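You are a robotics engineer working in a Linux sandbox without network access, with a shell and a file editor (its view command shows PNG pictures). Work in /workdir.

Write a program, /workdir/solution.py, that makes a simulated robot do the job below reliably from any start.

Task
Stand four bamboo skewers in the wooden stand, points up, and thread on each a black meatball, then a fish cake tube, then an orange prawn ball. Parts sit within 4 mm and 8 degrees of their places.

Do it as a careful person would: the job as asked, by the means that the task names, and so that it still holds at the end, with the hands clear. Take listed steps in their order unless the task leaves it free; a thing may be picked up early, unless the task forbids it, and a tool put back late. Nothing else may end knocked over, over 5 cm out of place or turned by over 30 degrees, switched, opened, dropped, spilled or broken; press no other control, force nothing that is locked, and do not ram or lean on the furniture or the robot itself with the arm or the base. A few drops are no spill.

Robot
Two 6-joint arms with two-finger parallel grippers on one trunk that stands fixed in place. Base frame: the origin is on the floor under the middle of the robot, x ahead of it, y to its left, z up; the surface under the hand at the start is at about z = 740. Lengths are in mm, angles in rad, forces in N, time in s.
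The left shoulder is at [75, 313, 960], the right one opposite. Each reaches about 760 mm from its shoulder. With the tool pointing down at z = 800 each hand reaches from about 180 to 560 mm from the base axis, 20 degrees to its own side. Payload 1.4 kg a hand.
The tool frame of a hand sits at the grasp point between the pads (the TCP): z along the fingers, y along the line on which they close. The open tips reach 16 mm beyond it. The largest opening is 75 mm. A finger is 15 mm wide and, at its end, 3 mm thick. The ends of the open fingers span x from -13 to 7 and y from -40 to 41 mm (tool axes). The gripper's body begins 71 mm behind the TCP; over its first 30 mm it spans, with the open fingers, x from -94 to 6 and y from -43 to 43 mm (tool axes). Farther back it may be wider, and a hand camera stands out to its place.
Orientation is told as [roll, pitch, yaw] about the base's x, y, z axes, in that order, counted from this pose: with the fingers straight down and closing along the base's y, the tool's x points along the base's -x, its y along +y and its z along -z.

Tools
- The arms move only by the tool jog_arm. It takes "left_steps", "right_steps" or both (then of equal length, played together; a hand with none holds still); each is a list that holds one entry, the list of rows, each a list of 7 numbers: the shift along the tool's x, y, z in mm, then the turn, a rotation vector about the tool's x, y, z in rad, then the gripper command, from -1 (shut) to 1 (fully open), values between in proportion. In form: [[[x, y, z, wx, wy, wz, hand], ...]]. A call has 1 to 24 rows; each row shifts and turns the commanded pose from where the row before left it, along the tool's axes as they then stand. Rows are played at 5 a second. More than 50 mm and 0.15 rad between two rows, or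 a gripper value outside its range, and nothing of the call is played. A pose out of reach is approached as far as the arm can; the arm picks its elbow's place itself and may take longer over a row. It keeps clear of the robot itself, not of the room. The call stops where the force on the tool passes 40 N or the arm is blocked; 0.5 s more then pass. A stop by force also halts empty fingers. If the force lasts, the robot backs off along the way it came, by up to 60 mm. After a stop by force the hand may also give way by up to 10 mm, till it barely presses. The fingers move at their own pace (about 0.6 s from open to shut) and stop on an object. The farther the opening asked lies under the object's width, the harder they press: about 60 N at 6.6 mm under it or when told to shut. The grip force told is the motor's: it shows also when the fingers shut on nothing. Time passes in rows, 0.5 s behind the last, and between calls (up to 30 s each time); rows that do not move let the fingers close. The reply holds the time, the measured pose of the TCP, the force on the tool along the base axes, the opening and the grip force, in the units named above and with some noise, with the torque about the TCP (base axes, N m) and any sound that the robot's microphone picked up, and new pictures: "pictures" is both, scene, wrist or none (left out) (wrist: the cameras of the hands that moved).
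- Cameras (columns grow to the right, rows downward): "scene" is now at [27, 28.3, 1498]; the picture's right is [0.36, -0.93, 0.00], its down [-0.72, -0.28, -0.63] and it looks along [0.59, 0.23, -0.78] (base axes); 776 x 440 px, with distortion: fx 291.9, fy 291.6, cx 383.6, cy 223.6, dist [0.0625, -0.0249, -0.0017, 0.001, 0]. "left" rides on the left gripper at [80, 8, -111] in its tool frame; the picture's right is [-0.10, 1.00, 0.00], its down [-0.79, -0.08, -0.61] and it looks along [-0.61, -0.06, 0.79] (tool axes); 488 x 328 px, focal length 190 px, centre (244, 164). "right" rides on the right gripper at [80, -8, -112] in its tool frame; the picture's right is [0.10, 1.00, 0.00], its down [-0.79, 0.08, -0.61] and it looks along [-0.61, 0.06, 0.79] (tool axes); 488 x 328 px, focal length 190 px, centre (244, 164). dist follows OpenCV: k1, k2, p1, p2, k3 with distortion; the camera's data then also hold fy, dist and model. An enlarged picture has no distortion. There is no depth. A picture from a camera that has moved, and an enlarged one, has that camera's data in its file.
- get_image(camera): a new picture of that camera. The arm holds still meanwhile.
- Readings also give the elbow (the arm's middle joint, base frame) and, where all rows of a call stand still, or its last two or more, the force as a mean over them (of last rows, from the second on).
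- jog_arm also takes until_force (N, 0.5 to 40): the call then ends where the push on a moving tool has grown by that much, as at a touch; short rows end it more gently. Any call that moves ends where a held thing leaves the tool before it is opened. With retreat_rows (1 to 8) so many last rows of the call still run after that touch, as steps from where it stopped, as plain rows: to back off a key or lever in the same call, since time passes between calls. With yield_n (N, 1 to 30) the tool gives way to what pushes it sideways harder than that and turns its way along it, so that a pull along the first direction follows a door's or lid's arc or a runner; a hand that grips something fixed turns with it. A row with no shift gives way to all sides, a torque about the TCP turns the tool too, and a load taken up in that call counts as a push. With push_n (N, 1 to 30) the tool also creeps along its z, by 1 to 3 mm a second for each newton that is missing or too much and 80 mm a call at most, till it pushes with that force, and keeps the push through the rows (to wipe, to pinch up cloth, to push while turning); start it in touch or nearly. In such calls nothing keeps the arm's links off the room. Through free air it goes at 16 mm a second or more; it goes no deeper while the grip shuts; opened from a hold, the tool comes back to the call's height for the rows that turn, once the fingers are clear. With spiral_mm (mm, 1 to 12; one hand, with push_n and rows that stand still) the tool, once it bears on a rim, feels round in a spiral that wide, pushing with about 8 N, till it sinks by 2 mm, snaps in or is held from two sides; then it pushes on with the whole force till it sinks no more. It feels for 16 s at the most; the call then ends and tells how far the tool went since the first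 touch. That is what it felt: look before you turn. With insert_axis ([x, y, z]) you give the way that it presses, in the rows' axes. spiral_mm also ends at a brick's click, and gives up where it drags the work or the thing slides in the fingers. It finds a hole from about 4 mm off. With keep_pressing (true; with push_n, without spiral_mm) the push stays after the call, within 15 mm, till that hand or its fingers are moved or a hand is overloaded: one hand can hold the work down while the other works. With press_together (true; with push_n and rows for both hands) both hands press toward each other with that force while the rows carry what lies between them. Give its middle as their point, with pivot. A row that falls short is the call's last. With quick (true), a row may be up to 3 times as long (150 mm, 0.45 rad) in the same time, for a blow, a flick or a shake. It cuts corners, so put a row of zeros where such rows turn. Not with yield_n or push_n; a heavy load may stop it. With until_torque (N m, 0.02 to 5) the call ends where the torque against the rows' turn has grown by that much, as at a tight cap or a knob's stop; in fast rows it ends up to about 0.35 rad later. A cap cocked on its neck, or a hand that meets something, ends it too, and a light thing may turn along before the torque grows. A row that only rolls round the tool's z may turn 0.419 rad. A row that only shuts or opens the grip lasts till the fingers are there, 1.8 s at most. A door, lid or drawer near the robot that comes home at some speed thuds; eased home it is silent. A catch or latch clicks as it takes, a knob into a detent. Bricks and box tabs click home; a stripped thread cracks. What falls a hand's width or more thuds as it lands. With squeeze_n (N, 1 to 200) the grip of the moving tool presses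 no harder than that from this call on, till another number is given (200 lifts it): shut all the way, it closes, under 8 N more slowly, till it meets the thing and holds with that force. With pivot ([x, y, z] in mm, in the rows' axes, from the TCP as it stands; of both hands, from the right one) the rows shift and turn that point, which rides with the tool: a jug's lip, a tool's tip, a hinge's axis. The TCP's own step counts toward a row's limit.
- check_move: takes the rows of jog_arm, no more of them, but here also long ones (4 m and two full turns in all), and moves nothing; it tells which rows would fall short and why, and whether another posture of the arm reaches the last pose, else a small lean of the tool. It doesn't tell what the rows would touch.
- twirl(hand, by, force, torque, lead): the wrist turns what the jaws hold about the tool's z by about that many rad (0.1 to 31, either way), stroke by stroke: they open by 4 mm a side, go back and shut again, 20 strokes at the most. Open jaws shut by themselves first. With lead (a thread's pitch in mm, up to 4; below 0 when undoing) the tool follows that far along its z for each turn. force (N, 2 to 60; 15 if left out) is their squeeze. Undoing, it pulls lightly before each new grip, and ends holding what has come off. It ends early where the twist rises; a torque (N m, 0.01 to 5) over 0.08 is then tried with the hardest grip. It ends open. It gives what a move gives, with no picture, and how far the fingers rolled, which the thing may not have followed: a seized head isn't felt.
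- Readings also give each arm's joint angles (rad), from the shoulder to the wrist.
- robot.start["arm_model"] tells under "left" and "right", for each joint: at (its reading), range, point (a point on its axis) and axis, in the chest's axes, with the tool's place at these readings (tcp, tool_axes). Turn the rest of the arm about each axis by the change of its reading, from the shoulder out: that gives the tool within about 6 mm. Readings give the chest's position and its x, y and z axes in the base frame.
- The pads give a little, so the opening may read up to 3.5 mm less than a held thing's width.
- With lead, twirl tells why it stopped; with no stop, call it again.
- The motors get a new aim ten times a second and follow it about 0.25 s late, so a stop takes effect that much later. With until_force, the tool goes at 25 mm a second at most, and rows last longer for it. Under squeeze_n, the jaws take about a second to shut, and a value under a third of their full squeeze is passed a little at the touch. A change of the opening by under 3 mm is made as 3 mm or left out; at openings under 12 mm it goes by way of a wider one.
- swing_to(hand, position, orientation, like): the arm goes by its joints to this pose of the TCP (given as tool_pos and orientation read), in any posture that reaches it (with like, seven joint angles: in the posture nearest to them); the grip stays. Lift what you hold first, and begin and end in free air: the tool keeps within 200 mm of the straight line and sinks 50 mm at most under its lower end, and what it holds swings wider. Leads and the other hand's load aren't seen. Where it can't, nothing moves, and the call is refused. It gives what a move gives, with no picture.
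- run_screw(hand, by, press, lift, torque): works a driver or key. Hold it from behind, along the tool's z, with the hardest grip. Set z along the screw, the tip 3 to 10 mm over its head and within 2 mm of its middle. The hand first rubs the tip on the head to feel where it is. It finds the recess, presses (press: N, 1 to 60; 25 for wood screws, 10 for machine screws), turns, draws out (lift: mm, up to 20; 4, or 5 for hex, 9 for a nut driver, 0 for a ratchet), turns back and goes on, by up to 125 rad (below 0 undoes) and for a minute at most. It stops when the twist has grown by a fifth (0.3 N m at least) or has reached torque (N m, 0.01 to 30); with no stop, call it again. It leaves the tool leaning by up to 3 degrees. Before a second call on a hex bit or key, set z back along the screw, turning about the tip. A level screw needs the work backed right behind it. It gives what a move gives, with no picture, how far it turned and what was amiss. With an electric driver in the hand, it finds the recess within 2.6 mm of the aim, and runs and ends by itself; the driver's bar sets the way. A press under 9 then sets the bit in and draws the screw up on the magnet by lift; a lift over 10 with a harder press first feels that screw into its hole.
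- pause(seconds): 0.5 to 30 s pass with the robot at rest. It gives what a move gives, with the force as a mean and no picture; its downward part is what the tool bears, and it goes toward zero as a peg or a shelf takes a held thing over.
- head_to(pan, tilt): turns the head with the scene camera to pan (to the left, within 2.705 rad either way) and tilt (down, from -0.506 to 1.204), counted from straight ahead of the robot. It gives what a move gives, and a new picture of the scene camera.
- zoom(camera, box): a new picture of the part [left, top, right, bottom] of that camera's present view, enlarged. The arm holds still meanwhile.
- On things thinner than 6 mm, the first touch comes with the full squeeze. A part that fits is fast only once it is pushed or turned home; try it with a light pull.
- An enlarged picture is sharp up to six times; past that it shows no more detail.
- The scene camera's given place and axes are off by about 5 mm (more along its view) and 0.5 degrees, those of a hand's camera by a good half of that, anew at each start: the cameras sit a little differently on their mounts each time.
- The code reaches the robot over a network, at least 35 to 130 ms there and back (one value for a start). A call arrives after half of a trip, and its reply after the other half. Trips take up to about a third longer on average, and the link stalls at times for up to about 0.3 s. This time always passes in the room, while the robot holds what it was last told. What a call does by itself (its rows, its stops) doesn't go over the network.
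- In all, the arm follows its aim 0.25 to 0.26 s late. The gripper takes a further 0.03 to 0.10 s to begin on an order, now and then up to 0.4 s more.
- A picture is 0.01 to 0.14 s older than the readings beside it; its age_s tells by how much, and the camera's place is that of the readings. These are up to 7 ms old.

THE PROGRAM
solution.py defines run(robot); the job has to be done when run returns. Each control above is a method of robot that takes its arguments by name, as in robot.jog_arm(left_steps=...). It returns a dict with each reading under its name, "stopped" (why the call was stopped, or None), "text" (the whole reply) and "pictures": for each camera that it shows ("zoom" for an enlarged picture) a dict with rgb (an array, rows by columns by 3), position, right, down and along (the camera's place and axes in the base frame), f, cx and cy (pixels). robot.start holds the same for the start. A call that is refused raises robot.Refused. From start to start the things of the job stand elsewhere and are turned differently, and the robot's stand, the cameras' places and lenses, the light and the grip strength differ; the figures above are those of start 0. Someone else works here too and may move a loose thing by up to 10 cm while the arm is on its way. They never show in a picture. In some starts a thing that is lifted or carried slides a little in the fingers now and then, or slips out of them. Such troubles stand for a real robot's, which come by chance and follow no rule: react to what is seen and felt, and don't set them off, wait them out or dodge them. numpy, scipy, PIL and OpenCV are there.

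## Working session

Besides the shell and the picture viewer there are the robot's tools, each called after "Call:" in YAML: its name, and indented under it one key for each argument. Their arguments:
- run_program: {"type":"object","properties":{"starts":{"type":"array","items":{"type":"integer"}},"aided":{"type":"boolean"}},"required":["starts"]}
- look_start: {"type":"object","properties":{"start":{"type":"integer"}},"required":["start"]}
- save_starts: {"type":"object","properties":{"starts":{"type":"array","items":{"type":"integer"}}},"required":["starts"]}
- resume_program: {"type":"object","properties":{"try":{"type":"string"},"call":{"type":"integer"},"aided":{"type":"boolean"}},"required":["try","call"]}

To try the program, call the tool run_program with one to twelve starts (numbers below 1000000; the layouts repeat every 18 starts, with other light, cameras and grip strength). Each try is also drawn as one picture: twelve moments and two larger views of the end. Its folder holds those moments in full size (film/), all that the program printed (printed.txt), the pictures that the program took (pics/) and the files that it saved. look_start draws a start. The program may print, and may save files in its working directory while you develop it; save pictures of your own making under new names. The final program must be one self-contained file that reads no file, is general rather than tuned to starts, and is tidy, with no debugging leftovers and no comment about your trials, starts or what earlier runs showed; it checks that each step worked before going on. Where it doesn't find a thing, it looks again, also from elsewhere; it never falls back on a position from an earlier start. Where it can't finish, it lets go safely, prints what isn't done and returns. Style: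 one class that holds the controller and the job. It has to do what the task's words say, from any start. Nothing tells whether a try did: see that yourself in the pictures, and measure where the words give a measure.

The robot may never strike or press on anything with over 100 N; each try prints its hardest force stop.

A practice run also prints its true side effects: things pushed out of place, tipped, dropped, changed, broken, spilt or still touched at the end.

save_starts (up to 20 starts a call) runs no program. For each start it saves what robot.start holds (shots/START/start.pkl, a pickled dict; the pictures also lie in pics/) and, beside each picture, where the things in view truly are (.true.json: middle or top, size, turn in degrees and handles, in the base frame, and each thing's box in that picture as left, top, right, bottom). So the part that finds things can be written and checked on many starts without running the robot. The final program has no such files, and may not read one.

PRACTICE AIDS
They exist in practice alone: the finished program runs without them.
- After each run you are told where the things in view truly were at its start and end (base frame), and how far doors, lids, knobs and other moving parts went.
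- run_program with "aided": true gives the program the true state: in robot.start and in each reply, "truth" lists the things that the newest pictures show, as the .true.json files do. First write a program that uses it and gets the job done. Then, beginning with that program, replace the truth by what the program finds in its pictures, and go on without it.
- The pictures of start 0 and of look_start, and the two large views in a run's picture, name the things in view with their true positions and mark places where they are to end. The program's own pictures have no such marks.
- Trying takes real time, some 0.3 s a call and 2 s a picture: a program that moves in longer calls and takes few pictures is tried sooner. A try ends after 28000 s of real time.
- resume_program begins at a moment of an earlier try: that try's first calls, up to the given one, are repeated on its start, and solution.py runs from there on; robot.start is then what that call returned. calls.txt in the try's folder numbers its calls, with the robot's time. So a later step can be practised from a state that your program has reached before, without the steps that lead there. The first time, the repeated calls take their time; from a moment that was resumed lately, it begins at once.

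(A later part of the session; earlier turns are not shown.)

```bash
cd /workdir && cat src/60_handle.py
```

```text
    # ------------------------------------------------------------------ gripping and letting go

    def approach(self, arm, thing, point, axes, way_in):
        """Travel to where the hand comes at a point of a thing from, with the other arm watching."""
        self.watch(self.other(arm))
        self.busy = arm
        target = gripping(carry(thing.pose, point) + way_in, axes)
        if abs(arm.width - thing.kind.opening) > 3:
            self.set_opening(arm, thing.kind.opening)
        self.travel(arm, target)
        arm.way_out = target

    def sight(self, arm, thing, point):
        """Find a thing anew in the hand's own picture, so that the two agree. Returns the picture."""
        self.look(arm)
        if thing.kind is SKEWER:
            view = self.look_closely(arm, carry(thing.pose, point), 80)
            place, share = self.fit_thing(thing, [view], np.diag([1.5, 1.5, 1.0, 1.5 * DEG, 1.5 * DEG, 0]), LEAN_PIVOT)
        else:
            view = self.look_closely(arm, thing.pose[:3, 3], 35)
            place, share = self.fit_thing(thing, [view], np.diag([2.0, 2.0, 1.5, 0, 0, 0]))
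        if share < 0.5:
            raise RuntimeError(f"the {thing.kind.name} is no longer where it was seen")
        thing.pose = place
        return view

    def close_on(self, arm, thing, point, axes):
        """Bring the pads about a point of a thing, and grip it gently."""
        self.glide(arm, gripping(carry(thing.pose, point) + 3 * UP, axes))
        self.sight(arm, thing, point)
        if not self.settle(arm, GRASP, carry(thing.pose, point), (2.0, 1.0, 2.0)):
            raise RuntimeError(f"the {arm.name} hand didn't come to rest at the {thing.kind.name}")
        hold = inverse(self.tool(arm)) @ thing.pose
        if not self.grip(arm, thing.kind):
            self.set_opening(arm, thing.kind.opening)
            raise RuntimeError(f"the {arm.name} fingers don't feel the {thing.kind.name}")
        axes = hold[:3, :3] if thing.kind.body is BALL else turn_onto(hold[:3, 2], unit(hold[:3, 2] * [1, 0, 1])) @ hold[:3, :3]
        arm.load, arm.hold = thing, pose(carry(hold, point) * [1, 0, 1] - axes @ point, axes)
        self.carry_load(arm)

    def let_go(self, arm):
        self.set_opening(arm, arm.load.kind.opening)
        arm.load = None

    def draw_back(self, arm):
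        """Leave a tight spot by the way that the hand came in."""
        way_out, arm.way_out = arm.way_out, None
        if way_out is not None:
            self.glide(arm, way_out, 8)

    def close_views(self, arm, point, half_width):
        """A point as the arm's own camera and that of the watching arm see it."""
        self.look(arm)
        return [self.look_closely(eye, point, half_width) for eye in (arm, self.other(arm))]

    def measure_load(self, arm, views):
        """Find how the load sits between the fingers, in which it may have slid or turned."""
        thing, side = arm.load, self.tool(arm)[:3, 1]
        across = unit(np.cross(side, thing.pose[:3, 2]))
        axes = np.transpose([across, side, np.cross(across, side)])
        shifts, turns = ((2, 0.8, 10), (1, 3, 3)) if thing.kind is SKEWER else ((2, 0.8, 2), (0, 5 * (thing.kind is TUBE), 0))
        spread = block_diag(axes * shifts, axes * turns * DEG)
        pivot = carry(inverse(arm.hold), GRASP)
        place, share = self.fit_thing(thing, views, spread, pivot)
        if share < 0.7:
            place, share = max((place, share), self.fit_thing(thing, views, 3 * spread, pivot), key=lambda fit: fit[1])
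        if share < 0.45:
            raise RuntimeError(f"the {thing.kind.name} doesn't show in the {arm.name} hand")
        thing.pose, arm.hold = place, inverse(self.tool(arm)) @ place

    def check_load(self, arm):
        """Make sure that a hand still has its load: a skewer by the hard grip on it, food by a picture."""
        if arm.load.kind is not SKEWER:
            self.measure_load(arm, [self.look_closely(arm, arm.load.pose[:3, 3], 35)])
        elif not self.feels_load(arm):
            raise RuntimeError(f"the skewer is no longer in the {arm.name} hand")

    # ------------------------------------------------------------------ skewers

    def free_slots(self):
        taken = [skewer.slot for skewer in self.standing()]
        return [(index, slot) for index, slot in enumerate(self.slots()) if index not in taken]

    @staticmethod
    def slot_visits(slot, hold):
        """Tool poses with a skewer over a slot and in it, and after letting go."""
        inside = slot @ inverse(hold)
        return [shifted(inside, 42 * UP), inside, shifted(inside, 40 * np.cross(UP, inside[..., :3, 1]))]

    def fetch_skewer(self):
        """Draw a skewer from the holder with a grip that suits a free slot."""
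        grips = tool_axes(np.arange(-50, 61, 5) * DEG, np.arange(30, 56, 5) * DEG).reshape(-1, 3, 3)
        waiting = [skewer for skewer in self.skewers if skewer.slot is None]
        for (_, slot), skewer, arm in product(self.free_slots(), waiting, (self.right, self.left)):
            holds = inverse(gripping(carry(skewer.pose, SKEWER_GRIP), grips)) @ skewer.pose
            visits = self.slot_visits(slot, holds) + self.slot_visits(skewer.pose, holds)
            scores = self.rate(arm, visits, SKEWER.opening, self.things(skewer))
            if scores.max() > 0:
                break
        else:
            raise RuntimeError("no further skewer is within reach")
        axes = grips[scores.argmax()]
        self.approach(arm, skewer, SKEWER_GRIP, axes, 40 * np.cross(UP, axes[:, 1]))
        self.sight(arm, skewer, SKEWER_GRIP)
        self.close_on(arm, skewer, SKEWER_GRIP, axes)
        arm.way_out = shifted(self.tool(arm), 42 * UP)
        self.draw_back(arm)
        self.check_load(arm)

    def insert_skewer(self, arm, slot):
        """Stand the held skewer in a slot and let go of it."""
        skewer = arm.load
        self.travel(arm, shifted(slot, 50 * UP) @ inverse(arm.hold))
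        self.watch(self.other(arm))
        rim = slot[:3, 3] + (STAND[1, 2] - STAND_FLOOR) * UP
        for _ in range(6):
            arm.way_out = shifted(slot, 36 * UP) @ inverse(arm.hold)
            self.glide(arm, arm.way_out, 7)
            self.measure_load(arm, self.close_views(arm, carry(skewer.pose, TIP / 2), 115))
            if np.linalg.norm(difference(skewer.pose, slot)[3:]) > 2.5 * DEG or not self.enter(arm, arm.hold[:3, 3], rim, 6, 0.7):
                continue
            self.measure_load(arm, self.close_views(arm, carry(skewer.pose, TIP / 2), 115))
            if skewer.pose[2, 3] < rim[2] - 2.5 and np.linalg.norm((skewer.pose[:3, 3] - rim)[:2]) < 3:
                break
        else:
            raise RuntimeError("the skewer didn't go into its slot")
        for height in (11, 2):
            self.glide(arm, shifted(slot, height * UP) @ inverse(arm.hold), 4)
        self.settle(arm, carry(arm.hold, SKEWER_GRIP), carry(slot, SKEWER_GRIP) + 1.5 * UP, (1.0, 1.0, 2.0), tries=4)
        self.let_go(arm)
        skewer.pose, arm.way_out = slot, self.slot_visits(slot, arm.hold)[-1]
        self.draw_back(arm)
        if not self.measure_skewer(skewer, self.close_views(arm, carry(slot, TIP / 2), 115), slot):
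            raise RuntimeError("the skewer doesn't show in its slot")

    def stand_skewer(self, arm):
        for index, slot in self.free_slots():
            either_way = slot @ pose(axes=turn([0 * UP, np.pi * UP]))
            scores = self.rate(arm, self.slot_visits(either_way, arm.hold), SKEWER.opening, self.things())
            if scores.max() > 0:
                skewer = arm.load
                self.insert_skewer(arm, either_way[scores.argmax()])
                skewer.slot = index
                return
        raise RuntimeError("no free slot is within reach with the skewer as it is held")

    # ------------------------------------------------------------------ food

    @staticmethod
    def way_in(axes):
        return 45 * UP + 15 * np.cross(UP, axes[..., 1])

    @staticmethod
    def headings(arm, point):
        return bearing(point - arm.points[0]) + np.arange(-84, 85, 12) * DEG

    @staticmethod
    def is_upright(part):
        return abs(part.pose[2, 2]) > np.cos(10 * DEG)

    @staticmethod
    def upright_tilt(axis):
        """The tool's tilt at which a held axis, given in the tool frame, is upright."""
        return (np.arctan2(axis[..., 0], axis[..., 2]) + 75 * DEG) % np.pi - 75 * DEG

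    def rate_grips(self, arm, part, tilts, things):
        """Scores and tool axes of the grips across a part's hole, by tilt and heading."""
        centre = part.pose[:3, 3] + 1.5 * UP
        headings = self.headings(arm, centre) if self.is_upright(part) else bearing(part.pose[:3, 2]) + np.array([0, np.pi])
        grips = tool_axes(headings, tilts)
        visits = [gripping(centre, grips), gripping(centre + self.way_in(grips), grips)]
        return self.rate(arm, visits, FOOD_OPENING, things, centre[2] - 10), grips

    def rate_threading(self, arm, skewer, kind, tilts):
        """Scores and tool axes of the ways to thread a kind of food on a skewer, by tilt and heading."""
        tip = carry(skewer.pose, TIP)
        grips = tool_axes(self.headings(arm, tip)[3:-3], tilts)
        visits = [gripping(tip + height * UP, grips) for height in (38, kind.release - TIP[2])]
        return self.rate(arm, visits, FOOD_OPENING, self.things(skewer, *self.food_on(skewer))), grips

    def rests_flat(self, part):
        """Whether a part stands upright, and not propped against the board's edge."""
        gap = box_distance(BOARD, carry(inverse(self.board), part.pose[:3, 3]))
        return self.is_upright(part) and (part.pose[2, 3] > BOARD_Z + 8 or gap > part.kind.radius + 1.2)

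    def skewers_to_be(self):
        return self.standing() + [Record(kind=SKEWER, pose=slot, slot=index) for index, slot in self.free_slots()]

    def threading_scores(self, skewers, kind=TUBE):
        """For each arm and tilt, how well it can thread on the hardest of these skewers."""
        return [np.min([self.rate_threading(arm, skewer, kind, THREADING_TILTS)[0].max(1) for skewer in skewers], 0) for arm in self.arms]

    def plan_threading(self, part, threading_scores):
        """The best arm and grip for threading a part, with all skewers standing. Its score is 0 if there is none."""
        best = Record(score=0.0)
        for arm, limits in zip(self.arms, threading_scores):
            tilts = THREADING_TILTS[limits > 0]
            if len(tilts) and self.rests_flat(part):
                scores, grips = self.rate_grips(arm, part, tilts, self.things(part) + self.skewers_to_be())
                scores = np.minimum(scores, limits[limits > 0, None]) + 0.05 * scores
                scores *= 1 - 0.2 * np.abs(tilts[:, None] - 35 * DEG) + 0.02 * (arm is self.busy)
                if scores.max() > best.score:
                    best = Record(score=scores.max(), arm=arm, part=part, axes=grips.reshape(-1, 3, 3)[scores.argmax()])
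        return best

    def plan_moving(self, part):
        """The best arm and grip for setting a part down upright elsewhere. Its score is 0 if there is none."""
        best = Record(score=0.0)
        for arm in self.arms:
            scores, grips = self.rate_grips(arm, part, ALL_TILTS, self.things(part))
            needed = self.upright_tilt(part.pose[:3, 2] @ grips)
            scores *= np.exp(-np.maximum(np.abs(needed - 15 * DEG) - 30 * DEG, 0) / (15 * DEG))
            if scores.max() > best.score:
                best = Record(score=scores.max(), arm=arm, part=part, axes=grips.reshape(-1, 3, 3)[scores.argmax()])
        return best

    def fetch_food(self, plan, skewer):
        """Pick a part up for a skewer, or for setting it down again if that is None.

        If a closer look shows its hole to lie otherwise than thought, it is left for a new plan.
        """
        arm, part, axes = plan.arm, plan.part, plan.axes
        point = 1.5 * part.pose[2, :3]
        self.approach(arm, part, point, axes, self.way_in(axes))
        axis = part.pose[:3, 2]
        self.orient(part, self.sight(arm, part, point))
        if abs(axis @ part.pose[:3, 2]) > np.cos(15 * DEG) or len(part.views) > 4:
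            self.close_on(arm, part, 1.5 * part.pose[2, :3], axes)
            arm.bound_for = None if skewer is None else skewer.slot
            self.draw_back(arm)
            self.check_load(arm)
        arm.way_out = None

    def free_spots(self, arm):
        """Level places, the handiest first, with nothing near them."""
        spots = carry(self.board, np.mgrid[-260:100:20, -400:401:20, 0:1].reshape(3, -1).T)
        spots[:, 2] = self.floor_under(spots)
        rings = spots[:, None] + 32 * np.array([turn(UP * angle)[:, 0] for angle in np.arange(8) * np.pi / 4])
        free = np.all(self.floor_under(rings) == spots[:, 2:], 1) & (spots[:, 2] <= BOARD_Z)
        balls = np.vstack([self.clutter, *map(self.placed_spheres, self.things())])
        free &= np.all(cdist(spots, balls[:, :3]) - balls[:, 3] > 45, 1)
        free &= ~self.behind_fixtures(self.scene, spots, 25)
        spots = spots[free]
        cost = np.abs(np.linalg.norm((spots - arm.points[0])[:, :2], axis=1) - 430)
        return spots[np.argsort(cost + 0.3 * np.linalg.norm(spots - self.stand[:3, 3], axis=1))]

    def plan_setting_down(self, arm):
        """Where the held part can be set down, upright if it can, and the tool's pose for it."""
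        part, needed = arm.load, self.upright_tilt(arm.hold[:3, 2])
        tilts = sorted([needed, *ALL_TILTS], key=lambda tilt: abs(tilt - needed) + 9 * (abs(tilt - 12 * DEG) > 45 * DEG))
        threading_scores = self.threading_scores(self.skewers_to_be())
        for tilt, spot in product(tilts[:8], self.free_spots(arm)[:120:4]):
            placed = Record(kind=part.kind, pose=pose(spot + part.kind.half * UP))
            scores, grips = self.rate_grips(arm, placed, tilt, self.things())
            if scores.max() > 0.8 and self.plan_threading(placed, threading_scores).score > 0.8:
                axes = grips[scores.argmax()]
                return pose(placed.pose[:3, 3] + UP - axes @ arm.hold[:3, 3], axes)
        raise RuntimeError(f"there is no place to set the {part.kind.name} down")

    def set_down(self, arm):
        """Set the held part down where it can be picked up for threading."""
        target = self.plan_setting_down(arm)
        self.travel(arm, shifted(target, self.way_in(target[:3, :3])))
        arm.way_out = self.tool(arm)
        self.look(arm)
        self.check_load(arm)
        self.glide(arm, shifted(target, 5 * UP), 8)
        centre = arm.load.pose[:3, 3]
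        rest = np.r_[centre[:2], self.floor_under(centre) + arm.load.kind.half + 0.5]
        self.settle(arm, arm.hold[:3, 3], rest, (4, 4, 1.0), tries=3)
        self.let_go(arm)
        self.draw_back(arm)

    def carrying(self, arm, centre, axis, axes):
        """The tool's pose, with axes near these, at which the held part has this centre and axis."""
        held = axes @ arm.hold[:3, 2]
        axes = turn_onto(held * np.sign(held @ axis), axis) @ axes
        return pose(centre - axes @ arm.hold[:3, 3], axes)

    def sight_threading(self, arm, skewer):
        """Find the held part and the skewer in the same pictures. Returns the part's centre in the skewer's frame."""
        views = self.close_views(arm, carry(skewer.pose, TIP) - 5 * UP, 70)
        self.measure_load(arm, views)
        if not self.measure_skewer(skewer, views, self.slots()[skewer.slot]):
            raise RuntimeError("the skewer is no longer where it was seen")
        return carry(inverse(skewer.pose), arm.load.pose[:3, 3])

    def thread(self, arm, skewer):
        """Slip the held part over a skewer's point and bring it to its seat. Returns whether it went on."""
        part = arm.load
        scores, grips = self.rate_threading(arm, skewer, part.kind, self.upright_tilt(arm.hold[:3, 2]))
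        if scores.max() == 0:
            return False
        axes = grips[scores.argmax()]
        self.travel(arm, self.carrying(arm, carry(skewer.pose, TIP) + 38 * UP, UP, axes))
        self.watch(self.other(arm))
        for _ in range(4):
            arm.way_out = self.carrying(arm, carry(skewer.pose, TIP) + 23 * UP, UP, axes)
            self.glide(arm, arm.way_out, 7)
            self.sight_threading(arm, skewer)
            if abs(part.pose[2, 2]) < np.cos(6 * DEG):
                continue
            mouth = carry(arm.hold, -part.kind.half * np.sign(part.pose[2, 2]) * UP)
            if not self.enter(arm, mouth, carry(skewer.pose, TIP), 11, 1.0):
                continue
            centre = self.sight_threading(arm, skewer)
            if np.linalg.norm(centre[:2]) < 4 and centre[2] < TIP[2] + part.kind.half - 6:
                break
        else:
            self.draw_back(arm)
            return False
        self.glide(arm, self.carrying(arm, carry(skewer.pose, TIP) - 12 * UP, UP, axes), 4)
        self.seat(arm, skewer, skewer.pose[:3, 3])
        return True

    def seat(self, arm, skewer, foot):
        """Bring the part on a skewer down over a point at the skewer's foot, let go of it and see that it sits."""
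        part, slot, axes = arm.load, self.slots()[skewer.slot], self.tool(arm)[:3, :3]
        goal = foot + part.kind.release * UP
        for height in np.linspace(part.pose[2, 3] - goal[2], 0, int(abs(part.pose[2, 3] - goal[2]) / 14) + 2)[1:]:
            self.glide(arm, self.carrying(arm, goal + (height + 1) * UP, UP, axes), 4)
        self.measure_load(arm, self.close_views(arm, part.pose[:3, 3], 50))
        self.settle(arm, arm.hold[:3, 3], goal, (0.7, 0.9, 1.5), tries=5)
        self.let_go(arm)
        part.skewer, part.pose = skewer, skewer.pose @ pose(part.kind.seat * UP)
        arm.way_out = shifted(self.tool(arm), 65 * UP)
        self.draw_back(arm)
        views = self.close_views(arm, carry(slot, 95 * UP), 90)
        self.measure_skewer(skewer, views, slot)
        if not self.is_seated(part, views):
            raise RuntimeError(f"the {part.kind.name} doesn't show in its seat")

    def straighten(self, skewer):
        """Take a full skewer that leans in its slot by its last part, and set it upright with that as a counterweight."""
        part = max(self.food_on(skewer), key=lambda part: part.kind.seat)
        arm, scores, grips = max(((arm, *self.rate_threading(arm, skewer, part.kind, THREADING_TILTS[2:6])) for arm in self.arms),
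                                 key=lambda choice: choice[1].max())
        if scores.max() == 0:
            raise RuntimeError("a skewer that leans is not within reach")
        axes = grips.reshape(-1, 3, 3)[scores.argmax()]
        self.approach(arm, part, np.zeros(3), axes, 65 * UP)
        self.watch(self.other(arm))
        self.sight(arm, part, np.zeros(3))
        self.close_on(arm, part, np.zeros(3), axes)
        part.skewer, arm.bound_for = None, skewer.slot
        self.seat(arm, skewer, skewer.pose[:3, 3] - HOLE_PLAY * unit(skewer.pose[:3, 2] * [1, 1, 0]))
```

```bash
cd /workdir && cat src/70_job.py; cat dev/hooks.py; cat dev/kp.py; cat dev/dips.py; cat dev/build.sh; cat dev/sum.py
```

```text
    # ------------------------------------------------------------------ the job

    def deliver(self, arm):
        """Bring what an arm holds to its place."""
        if arm.load.kind is SKEWER:
            self.stand_skewer(arm)
            return
        skewers = [skewer for skewer in self.standing()
                   if skewer.slot == arm.bound_for and len(self.food_on(skewer)) == FOOD.index(arm.load.kind)]
        if not skewers or not self.thread(arm, skewers[0]):
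            self.set_down(arm)
            self.survey()

    def move_aside(self, parts):
        """Pick up the first of these parts that can be gripped, to set it down elsewhere. Returns whether one could."""
        for part in parts:
            plan = self.plan_moving(part)
            if plan.score > 0:
                self.fetch_food(plan, None)
                return True
        return False

    def awkward_food(self):
        """The parts that couldn't be threaded from where they lie once the skewers stand."""
        threading_scores = self.threading_scores(self.skewers_to_be())
        return (part for part in self.loose_food() if self.plan_threading(part, threading_scores).score < 0.8)

    def fetch_next_food(self, skewer):
        kind = FOOD[len(self.food_on(skewer))]
        parts = [part for part in self.loose_food() if part.kind is kind]
        if not parts:
            raise RuntimeError(f"no further {kind.name} was found")
        threading_scores = self.threading_scores([skewer], kind)
        plan = max((self.plan_threading(part, threading_scores) for part in parts), key=lambda plan: plan.score)
        if plan.score > 0:
            self.fetch_food(plan, skewer)
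            return
        gaps = cdist([other.pose[:3, 3] for other in self.loose_food()], [part.pose[:3, 3] for part in parts]).min(1)
        if not self.move_aside([self.loose_food()[k] for k in np.argsort(gaps) if gaps[k] < 120]):
            raise RuntimeError(f"no further {kind.name} is within reach")

    def inspect(self):
        """Look at the full stand with all three cameras: every part must be in its seat."""
        middle, views = carry(self.stand, 845 * UP), []
        for arm in (self.busy, self.other(self.busy)):
            self.watch(arm)
        for arm in self.arms:
            self.look(arm)
            views.append(self.look_closely(arm, middle, 140))
        views.append(self.scene_view(middle, 160))
        for skewer in self.standing():
            self.measure_skewer(skewer, views, self.slots()[skewer.slot])
        for part in self.parts:
            if part.skewer is not None and not self.is_seated(part, views):
                raise RuntimeError(f"a {part.kind.name} doesn't show in its seat")

    def do_next_step(self):
        """Do the next step of the job. Returns whether there was one."""
        holding = [arm for arm in self.arms if arm.load is not None]
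        waiting = sorted(self.standing(), key=lambda skewer: (len(self.food_on(skewer)), skewer.slot))
        if not (self.left.calibrated and self.right.calibrated):
            self.calibrate(self.right if self.left.calibrated else self.left)
        elif holding:
            self.deliver(holding[0])
        elif self.free_slots():
            if waiting or not self.move_aside(self.awkward_food()):
                self.fetch_skewer()
        elif len(self.food_on(waiting[0])) < len(FOOD):
            self.fetch_next_food(waiting[0])
        else:
            self.inspect()
            crooked = min(waiting, key=lambda skewer: skewer.pose[2, 2])
            if crooked.pose[2, 2] > np.cos(MOST_LEAN):
                return False
            self.straighten(crooked)
        return True

    def recover(self):
        """Back out of a step that failed, and see whether the hands still hold anything."""
        if self.busy.aim is not None:
            self.busy.shunned.append(self.busy.aim)
        for arm in self.arms:
            self.draw_back(arm)
            if arm.load is not None and not self.feels_load(arm):
                try:
                    self.check_load(arm)
                except RuntimeError:
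                    arm.load = None

    def put_away(self, arm):
        """Empty a hand: food goes on a free spot and a skewer back into the holder."""
        if arm.load is None:
            return
        if arm.load.kind is not SKEWER:
            self.set_down(arm)
            return
        feet = [skewer.pose[:3, 3] for skewer in self.skewers if skewer is not arm.load]
        slots = [slot for slot in self.holder_slots() if np.all(cdist([slot[:3, 3]], np.reshape(feet, (-1, 3))) > 10)]
        self.insert_skewer(arm, max(slots, key=lambda slot: self.rate(arm, self.slot_visits(slot, arm.hold), SKEWER.opening, self.things())))

    def lower_and_let_go(self, arm):
        """If a hand still holds something, lower it straight down until it touches, and open."""
        if arm.load is not None:
            height = self.placed_spheres(arm.load)[:, 2].min() - self.floor_under(arm.load.pose[:3, 3])
            start = arm.command
            self.play_rows(arm, [shifted(start, -max(height - 15, 0) * UP)], until_force=12)
            self.let_go(arm)
            self.play_rows(arm, [start])

    def finish(self, done):
        """Empty the hands, move them clear, and tell what isn't done."""
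        steps = [partial(step, arm) for step in (self.put_away, self.lower_and_let_go) for arm in self.arms]
        for step in [self.recover, *steps, self.park]:
            try:
                step()
            except self.troubles as trouble:
                print(f"While finishing: {trouble}.")
        if done:
            print("All four skewers stand in the stand, each with a meatball, a tube and a prawn ball.")
            return
        missing = [f"{len(self.free_slots())} skewer(s) to stand"]
        missing += [f"{len(STAND_SLOTS) - sum(part.kind is kind and part.skewer is not None for part in self.parts)} {kind.name}(s) to thread" for kind in FOOD]
        print("Not done:", ", ".join(missing) + ", and the last check.")

    def run(self):
        done, troubles = False, 0
        for _ in range(MOST_STEPS):
            try:
                if not self.surveyed:
                    self.recover()
                    self.survey()
                    self.surveyed = True
                done = not self.do_next_step()
            except self.troubles as trouble:
                print(f"Looking again, as {trouble}.")
                troubles, self.surveyed = troubles + 1, False
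            if done or troubles == MOST_TROUBLES:
                break
        self.finish(done)


def run(robot):
    SkewerJob(robot).run()


import pickle, traceback, time as _time, builtins
np.set_printoptions(precision=2, suppress=True, linewidth=220)
KEEP_VIEWS = True
RESUME = None
import io
CONSTS = dict(SKEWER=SKEWER, MEATBALL=MEATBALL, TUBE=TUBE, PRAWN=PRAWN)
class Spy:
    def __init__(s, r): s.r = r; s.start = r.start; s.truth = []; s.Refused = r.Refused; s.calls = 0; s.pics = 0
    def __getattr__(s, n):
        def f(**k):
            out = getattr(s.r, n)(**k); s.calls += 1; s.pics += len(out.get('pictures') or {})
            if out.get('truth') and out.get('pictures'): s.truth = out['truth']
            return out
        return f
def fmt(x):
    if isinstance(x, Record):
        if hasattr(x, 'side'): return x.name
        if hasattr(x, 'kind'): return '%s%s' % (x.kind.name, np.round(x.pose[:3, 3], 1))
        if hasattr(x, 'body'): return x.name
        if hasattr(x, 'score'): return 'plan(%s %s %.2f)' % (x.arm.name, fmt(x.part), x.score)
        return 'view'
    if isinstance(x, np.ndarray):
        if x.shape == (4, 4): return 'P%s z%s' % (np.round(x[:3, 3], 1), np.round(x[:3, 2], 3))
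        if x.size > 8: return 'array'
        return str(x)
    if isinstance(x, (list, tuple)): return '[' + ','.join(map(fmt, x)) + ']'
    if isinstance(x, float): return '%.2f' % x
    return str(x)[:30]
class Dev(SkewerJob):
    depth = 0
    def say(s, *a):
        s.logf.write('%6.1f c%-4d %s%s\n' % (s.reply['clock'], s.robot.calls, ' ' * s.depth, ' '.join(map(str, a)))); s.logf.flush()
    def __init__(s, robot):
        s.logf = open('log.txt', 'w'); s.kept = []; s.W = None
        s.images, s.packs, s.snaps = {}, [], {}
        if RESUME:
            s.robot, s.reply = robot, robot.start; s.restore(*RESUME)
        else: super().__init__(robot)
    def snapshot(s):
        job = s
        class P(pickle.Pickler):
            def persistent_id(self, o):
                for n, c in CONSTS.items():
                    if o is c: return n
                if isinstance(o, np.ndarray) and o.ndim == 3 and o.size > 100000:
                    if id(o) not in job.images: job.images[id(o)] = (len(job.packs), o); job.packs.append(cv2.imencode('.png', np.clip(o, 0, 255).astype(np.uint8))[1])
                    used.add(id(o)); return job.images[id(o)][0]
        used = set(); f = io.BytesIO()
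        P(f).dump({k: v for k, v in vars(s).items() if k not in ('robot', 'logf', 'kept', 'images', 'packs', 'snaps', 'reply')})
        s.images = {k: v for k, v in s.images.items() if k in used}
        s.snaps[s.robot.calls] = f.getvalue()
    def restore(s, run, call):
        snaps, packs = pickle.load(open('/workdir/runs/%s/snaps.pkl' % run, 'rb'))
        class U(pickle.Unpickler):
            def persistent_load(self, n): return CONSTS[n] if isinstance(n, str) else cv2.imdecode(packs[n], cv2.IMREAD_UNCHANGED).astype(np.float32)
        vars(s).update(U(io.BytesIO(snaps[call])).load()); s.robot.calls = call
    def do_next_step(s):
        s.snapshot(); s.say('STEP'); return super().do_next_step()
    def keep(s, tag, **extra):
        st = {a.name: dict(q=a.q.copy(), read=a.read.copy(), width=a.width, mount=a.mount, errors=a.errors.copy(), play=a.play.copy(), fix=a.tool_fix,
                           load=None if a.load is None else a.load.kind.name, hold=getattr(a, 'hold', None), calibrated=a.calibrated) for a in s.arms}
        things = [(t.kind.name, t.pose.copy()) for t in s.skewers + s.parts]
        s.kept.append(dict(tag=tag, call=s.robot.calls, arms=st, stand=s.stand, holder=s.holder, board=s.board, things=things, truth=s.robot.truth, W=s.world(), **extra))
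        return len(s.kept) - 1
    def pack(s, v):
        if not hasattr(v, 'packed'):
            v.packed = cv2.imencode('.png', np.clip(v.rgb, 0, 255).astype(np.uint8))[1]
        return {k: x for k, x in vars(v).items() if k != 'rgb'}
    def world(s):
        if s.stand is None: return None
        if s.W is None and s.scene_fix is not None and s.skewers:
            y0 = min((-40, 60, 110), key=lambda y: abs(y - s.stand[1, 3]))
            s.W = s.stand @ inverse(flat_pose(477, y0, 0))
        return s.W
    def vs_truth(s, kind, place):
        if s.world() is None: return ''
        name = 'bamboo' if kind is SKEWER else kind.name
        p = carry(place, TIP / 2 if kind is SKEWER else np.zeros(3))
        c = [(carry(s.W, t['centre']), t) for t in s.robot.truth if name in t['name'] and 'centre' in t]
        if not c: return ''
        q, t = min(c, key=lambda c: np.linalg.norm(c[0] - p))
        return 'est-true %s tilt %.1f/%.1f' % (np.round(p - q, 1), np.arccos(min(abs(place[2, 2]), 1)) / DEG, t.get('tilt', -1))
    def fit_thing(s, thing, views, spread, pivot=(0, 0, 0)):
        place, share = super().fit_thing(thing, views, spread, pivot)
        if not getattr(s, 'quiet', False) and (share > 0.3 or s.depth < 1 or not getattr(s, 'surveying', False)):
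            n = s.keep('fit', kind=thing.kind.name, before=thing.pose.copy(), place=place, share=share, spread=spread, pivot=np.array(pivot, float),
                       index=[t is thing for t in s.skewers + s.parts], held=[a.name for a in s.arms if a.load is thing], views=[s.pack(v) for v in views] if KEEP_VIEWS else [])
            d = difference(place, thing.pose)
            s.say('fit#%d' % n, thing.kind.name, 'share %.2f' % share, 'moved', d[:3], d[3:] / DEG, s.vs_truth(thing.kind, place))
        return place, share
    def find_skewers(s):
        s.surveying = True; super().find_skewers(); s.surveying = False
    def examine(s, *a):
        s.quiet = True
        part = super().examine(*a)
        s.quiet = False
        if part is not None: s.say('found', fmt(part), part.pose[:3, 2], s.vs_truth(part.kind, part.pose))
        return part
    def look(s, arm):
        a = s.tool(arm); ok = super().look(arm); e = difference(s.tool(arm), a)
        n = s.keep('look', hand=arm.name, ok=ok, views=[s.pack(arm.whole)] if KEEP_VIEWS and not ok else [])
        s.say('look#%d' % n, arm.name, ok, e[:3], e[3:] / DEG)
        return ok
    def drive(s, arm, path):
        q0 = arm.q.copy(); ok = super().drive(arm, path)
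        want = s.chain(arm, np.array(path[-1]))[0]; e = difference(s.chain(arm, arm.q)[0], want)
        s.say('drive', arm.name, len(path), 'dq', np.round((path[-1] - q0) * 1000).astype(int), 'err', np.round((arm.q - path[-1]) * 1000, 1), e[:3], 'F', s.reply[arm.name + '_wrist_force'], 'w', arm.width, s.reply[arm.name + '_finger_force'], s.reply['stopped'] or '')
        return ok
    def verdict(s):
        T = s.robot.r.get_image(camera='scene').get('truth')
        if not T or s.stand is None: return ''
        y0 = min((-40, 60, 110), key=lambda y: abs(y - s.stand[1, 3])); out = []
        for y in STAND_SLOTS:
            for n, z in (('bamboo', 836), ('meatball', 824), ('tube', 849.5), ('prawn', 875)):
                c = [(np.linalg.norm(np.subtract(t['centre'], [477, y0 + y, z])), min(t['tilt'], 180 - t['tilt'])) for t in T if n in t['name'] and 'centre' in t]
                out.append(min(c) if c else (999, 0))
        out = np.array(out); return 'WORST %.1f mm %d deg' % tuple(out.max(0))
    def set_opening(s, arm, opening, *o):
        super().set_opening(arm, opening, *o)
        s.say('opening', arm.name, '%.1f' % opening, o, '->', arm.width, s.reply[arm.name + '_finger_force'], s.reply['stopped'] or '')
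    def take_readings(s, reply):
        super().take_readings(reply)
        t = reply.get('text', '')
        for key in ('sound', 'heard', 'thud', 'slid', 'left the'):
            if key in t: s.say('TEXT', ' | '.join(l for l in t.splitlines() if key in l)[:200]); break
def traced(name):
    inner = getattr(SkewerJob, name)
    def f(s, *a, **k):
        s.say(name, *map(fmt, a)); s.depth += 1
        try:
            r = inner(s, *a, **k)
            if r is not None: s.say('=', fmt(r))
            return r
        except RuntimeError as e:
            if not hasattr(e, 'seen'): e.seen = True; s.say('RAISE', e)
            raise
        finally: s.depth -= 1
    setattr(Dev, name, f)
for _n in ('survey calibrate travel glide settle enter watch fetch_skewer insert_skewer fetch_food thread set_down close_on let_go sight_threading '
           'recover find_fixtures seat straighten give_up inspect').split():
    if hasattr(SkewerJob, _n): traced(_n)
def run(robot):
    j = Dev(Spy(robot)); t0 = _time.process_time()
    try: j.run()
    except Exception: traceback.print_exc(); j.say(traceback.format_exc())
    finally:
        print(j.verdict(), 'clock %.0f calls %d pics %d cpu %.0f' % (j.reply['clock'], j.robot.calls, j.robot.pics, _time.process_time() - t0))
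        pickle.dump(j.kept, open('keep.pkl', 'wb')); pickle.dump((j.snaps, j.packs), open('snaps.pkl', 'wb'))
import sys; sys.path.insert(0,'/workdir'); sys.path.insert(0,'/workdir/dev')
from main import *
import pickle,time,glob
from vis import tile
np.set_printoptions(precision=2,suppress=True,linewidth=220)
KIND={k.name:k for k in FOOD+(SKEWER,)}
def load(run):
    d=glob.glob(f'/workdir/runs/{run}*')[0]
    return pickle.load(open(d+'/keep.pkl','rb'))
def V(v):
    v=Record(**v);v.rgb=cv2.imdecode(v.packed,cv2.IMREAD_UNCHANGED).astype(np.float32);return v
def job_at(k,start=16):
    class R: Refused=KeyboardInterrupt
    R.start=pickle.load(open(f'/workdir/shots/{start%18}/start.pkl','rb'))
    j=SkewerJob(R())
    things=[Record(kind=KIND[n],pose=p,skewer=None,slot=None,views=[]) for n,p in k['things']]
    j.skewers=[t for t in things if t.kind is SKEWER];j.parts=[t for t in things if t.kind is not SKEWER]
    thing=None
    if 'index' in k:
        thing=next((t for t,i in zip(things,k['index']) if i),None) or Record(kind=KIND[k['kind']],pose=k['before'],skewer=None,views=[])
    for a in j.arms:
        s=k['arms'][a.name];a.q=s['q'];a.read=s['read'];a.errors=s['errors'];a.play=s['play'];a.mount=s['mount'];a.tool_fix=s['fix'];a.width=s['width'];a.calibrated=s['calibrated'];a.hold=s['hold']
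        if a.name in k.get('held',[]): a.load=thing
    j.stand,j.holder,j.board=k['stand'],k['holder'],k['board']
    return j,thing,[V(v) for v in k.get('views',[])]
def overlay(j,v,thing,place,im=None,col=(255,0,255)):
    im=np.ascontiguousarray(np.clip((v.rgb/255.)**0.7*255,0,255).astype(np.uint8)) if im is None else im
    for p in project(v,j.outline(v,thing,place)[0]): cv2.circle(im,tuple(np.int32((p-.5)*16)),14,col,-1,cv2.LINE_AA,4)
    return im
def show(K,ns,cols=3,marks=True):
    ims=[]
    for n in ns:
        k=K[n];j,thing,views=job_at(k)
        for v in views:
            im=np.ascontiguousarray(np.clip((v.rgb/255.)**0.7*255,0,255).astype(np.uint8))
            if thing is not None and marks: im=overlay(j,v,thing,k['place'],im)
            if v.pose[2,1]>0: im=np.ascontiguousarray(im[::-1,::-1])
            im=cv2.resize(im,(488,328),interpolation=cv2.INTER_AREA)
            cv2.putText(im,'%d %.2f'%(n,k.get('share',0)),(5,18),0,0.6,(255,255,0),1)
            ims.append(im)
    ims+=[np.zeros_like(ims[0])]*(-len(ims)%cols)
    cv2.imwrite('/tmp/m.png',np.vstack([np.hstack(ims[i:i+cols]) for i in range(0,len(ims),cols)])[...,::-1])
if __name__=='__main__' and sys.argv[0].endswith('kp.py'):
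    show(load(sys.argv[1]),[int(a) for a in sys.argv[2:] if a.isdigit()],marks='raw' not in sys.argv)
def snap(run,call,start=None):
    """the job as it was at a STEP"""
    import io
    d=glob.glob(f'/workdir/runs/{run}*')[0]
    snaps,packs=pickle.load(open(d+'/snaps.pkl','rb'))
    C=dict(SKEWER=SKEWER,MEATBALL=MEATBALL,TUBE=TUBE,PRAWN=PRAWN)
    class U(pickle.Unpickler):
        def persistent_load(self,n): return C[n] if isinstance(n,str) else cv2.imdecode(packs[n],cv2.IMREAD_UNCHANGED).astype(np.float32)
    j=SkewerJob.__new__(SkewerJob);vars(j).update(U(io.BytesIO(snaps[call])).load());return j
import sys,re,glob,numpy as np
rows=[]
for d in sorted(sum([glob.glob(f'/workdir/runs/{r}*') for r in sys.argv[1:]],[])):
    L=open(d+'/log.txt').read().splitlines();on=None;prev=None
    for l in L:
        m=re.search(r'drive (\w+) \d+ dq \[(.*?)\] err \[(.*?)\] \[(.*?)\]',l)
        if ' enter ' in l: on=[0,'food' if ' 11 ' in l else 'skewer']
        elif on and re.search(r'= (True|False)',l): on=None
        elif on and m:
            dq,err,e=[np.array([float(x) for x in m[k].split()]) for k in (2,3,4)]
            rows.append((d.split('/')[-1],re.search(r'c\d+',l)[0],on[1],on[0],dq,err,e,prev));on[0]+=1
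        if m: prev=[np.array([float(x) for x in m[k].split()]) for k in (2,3)]
for kind in ('food','skewer'):
    for first in (True,False):
        z=np.array([r[6][2] for r in rows if r[2]==kind and (r[3]==0)==first])
        print(kind,'first' if first else 'later',len(z),'pcts',np.percentile(z,[0,1,5,50,95,100]).round(1),'<-3.5:',(z<-3.5).sum(),'<-5:',(z<-5).sum())
for r in rows:
    if r[6][2]<-4.5: print(r[:4],r[4],r[5],r[6],'prev',*r[7])
#!/bin/bash
# build.sh [extra files appended]
cd /workdir; cat src/[0-9]*.py > main.py; cat main.py "$@" > solution.py; python3 -m py_compile solution.py
import sys,re,glob,numpy as np
for run in sys.argv[1:]:
  for d in sorted(glob.glob(f'/workdir/runs/{run}*')):
    L=open(d+'/log.txt').read().splitlines()
    n=lambda k:sum(k in l for l in L)
    slips=[];top=0;held=False
    for l in L:
        if ' thread ' in l or 'insert_skewer' in l or 'set_down' in l: held=True
        if 'STEP' in l or 'let_go' in l: held=False
        m=re.search(r'(c\d+) +fit#(\d+) (\w+).*moved \[(.*?)\] \[(.*?)\]',l)
        if m and held and (np.linalg.norm([float(x) for x in m[4].split()])>3.0): slips.append(m[1]+m[3][0]+'#'+m[2])
    print(d.split('/')[-1],'straighten',n('straighten'),'thread',n(' thread '),'sights',n('sight_threading'),'setdown',n('set_down'),'TEXT',[re.search(r'c\d+',l)[0] for l in L if 'TEXT' in l],'slips',slips,[re.sub(' +',' ',l)[:90] for l in L if 'RAISE' in l][:4])
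```

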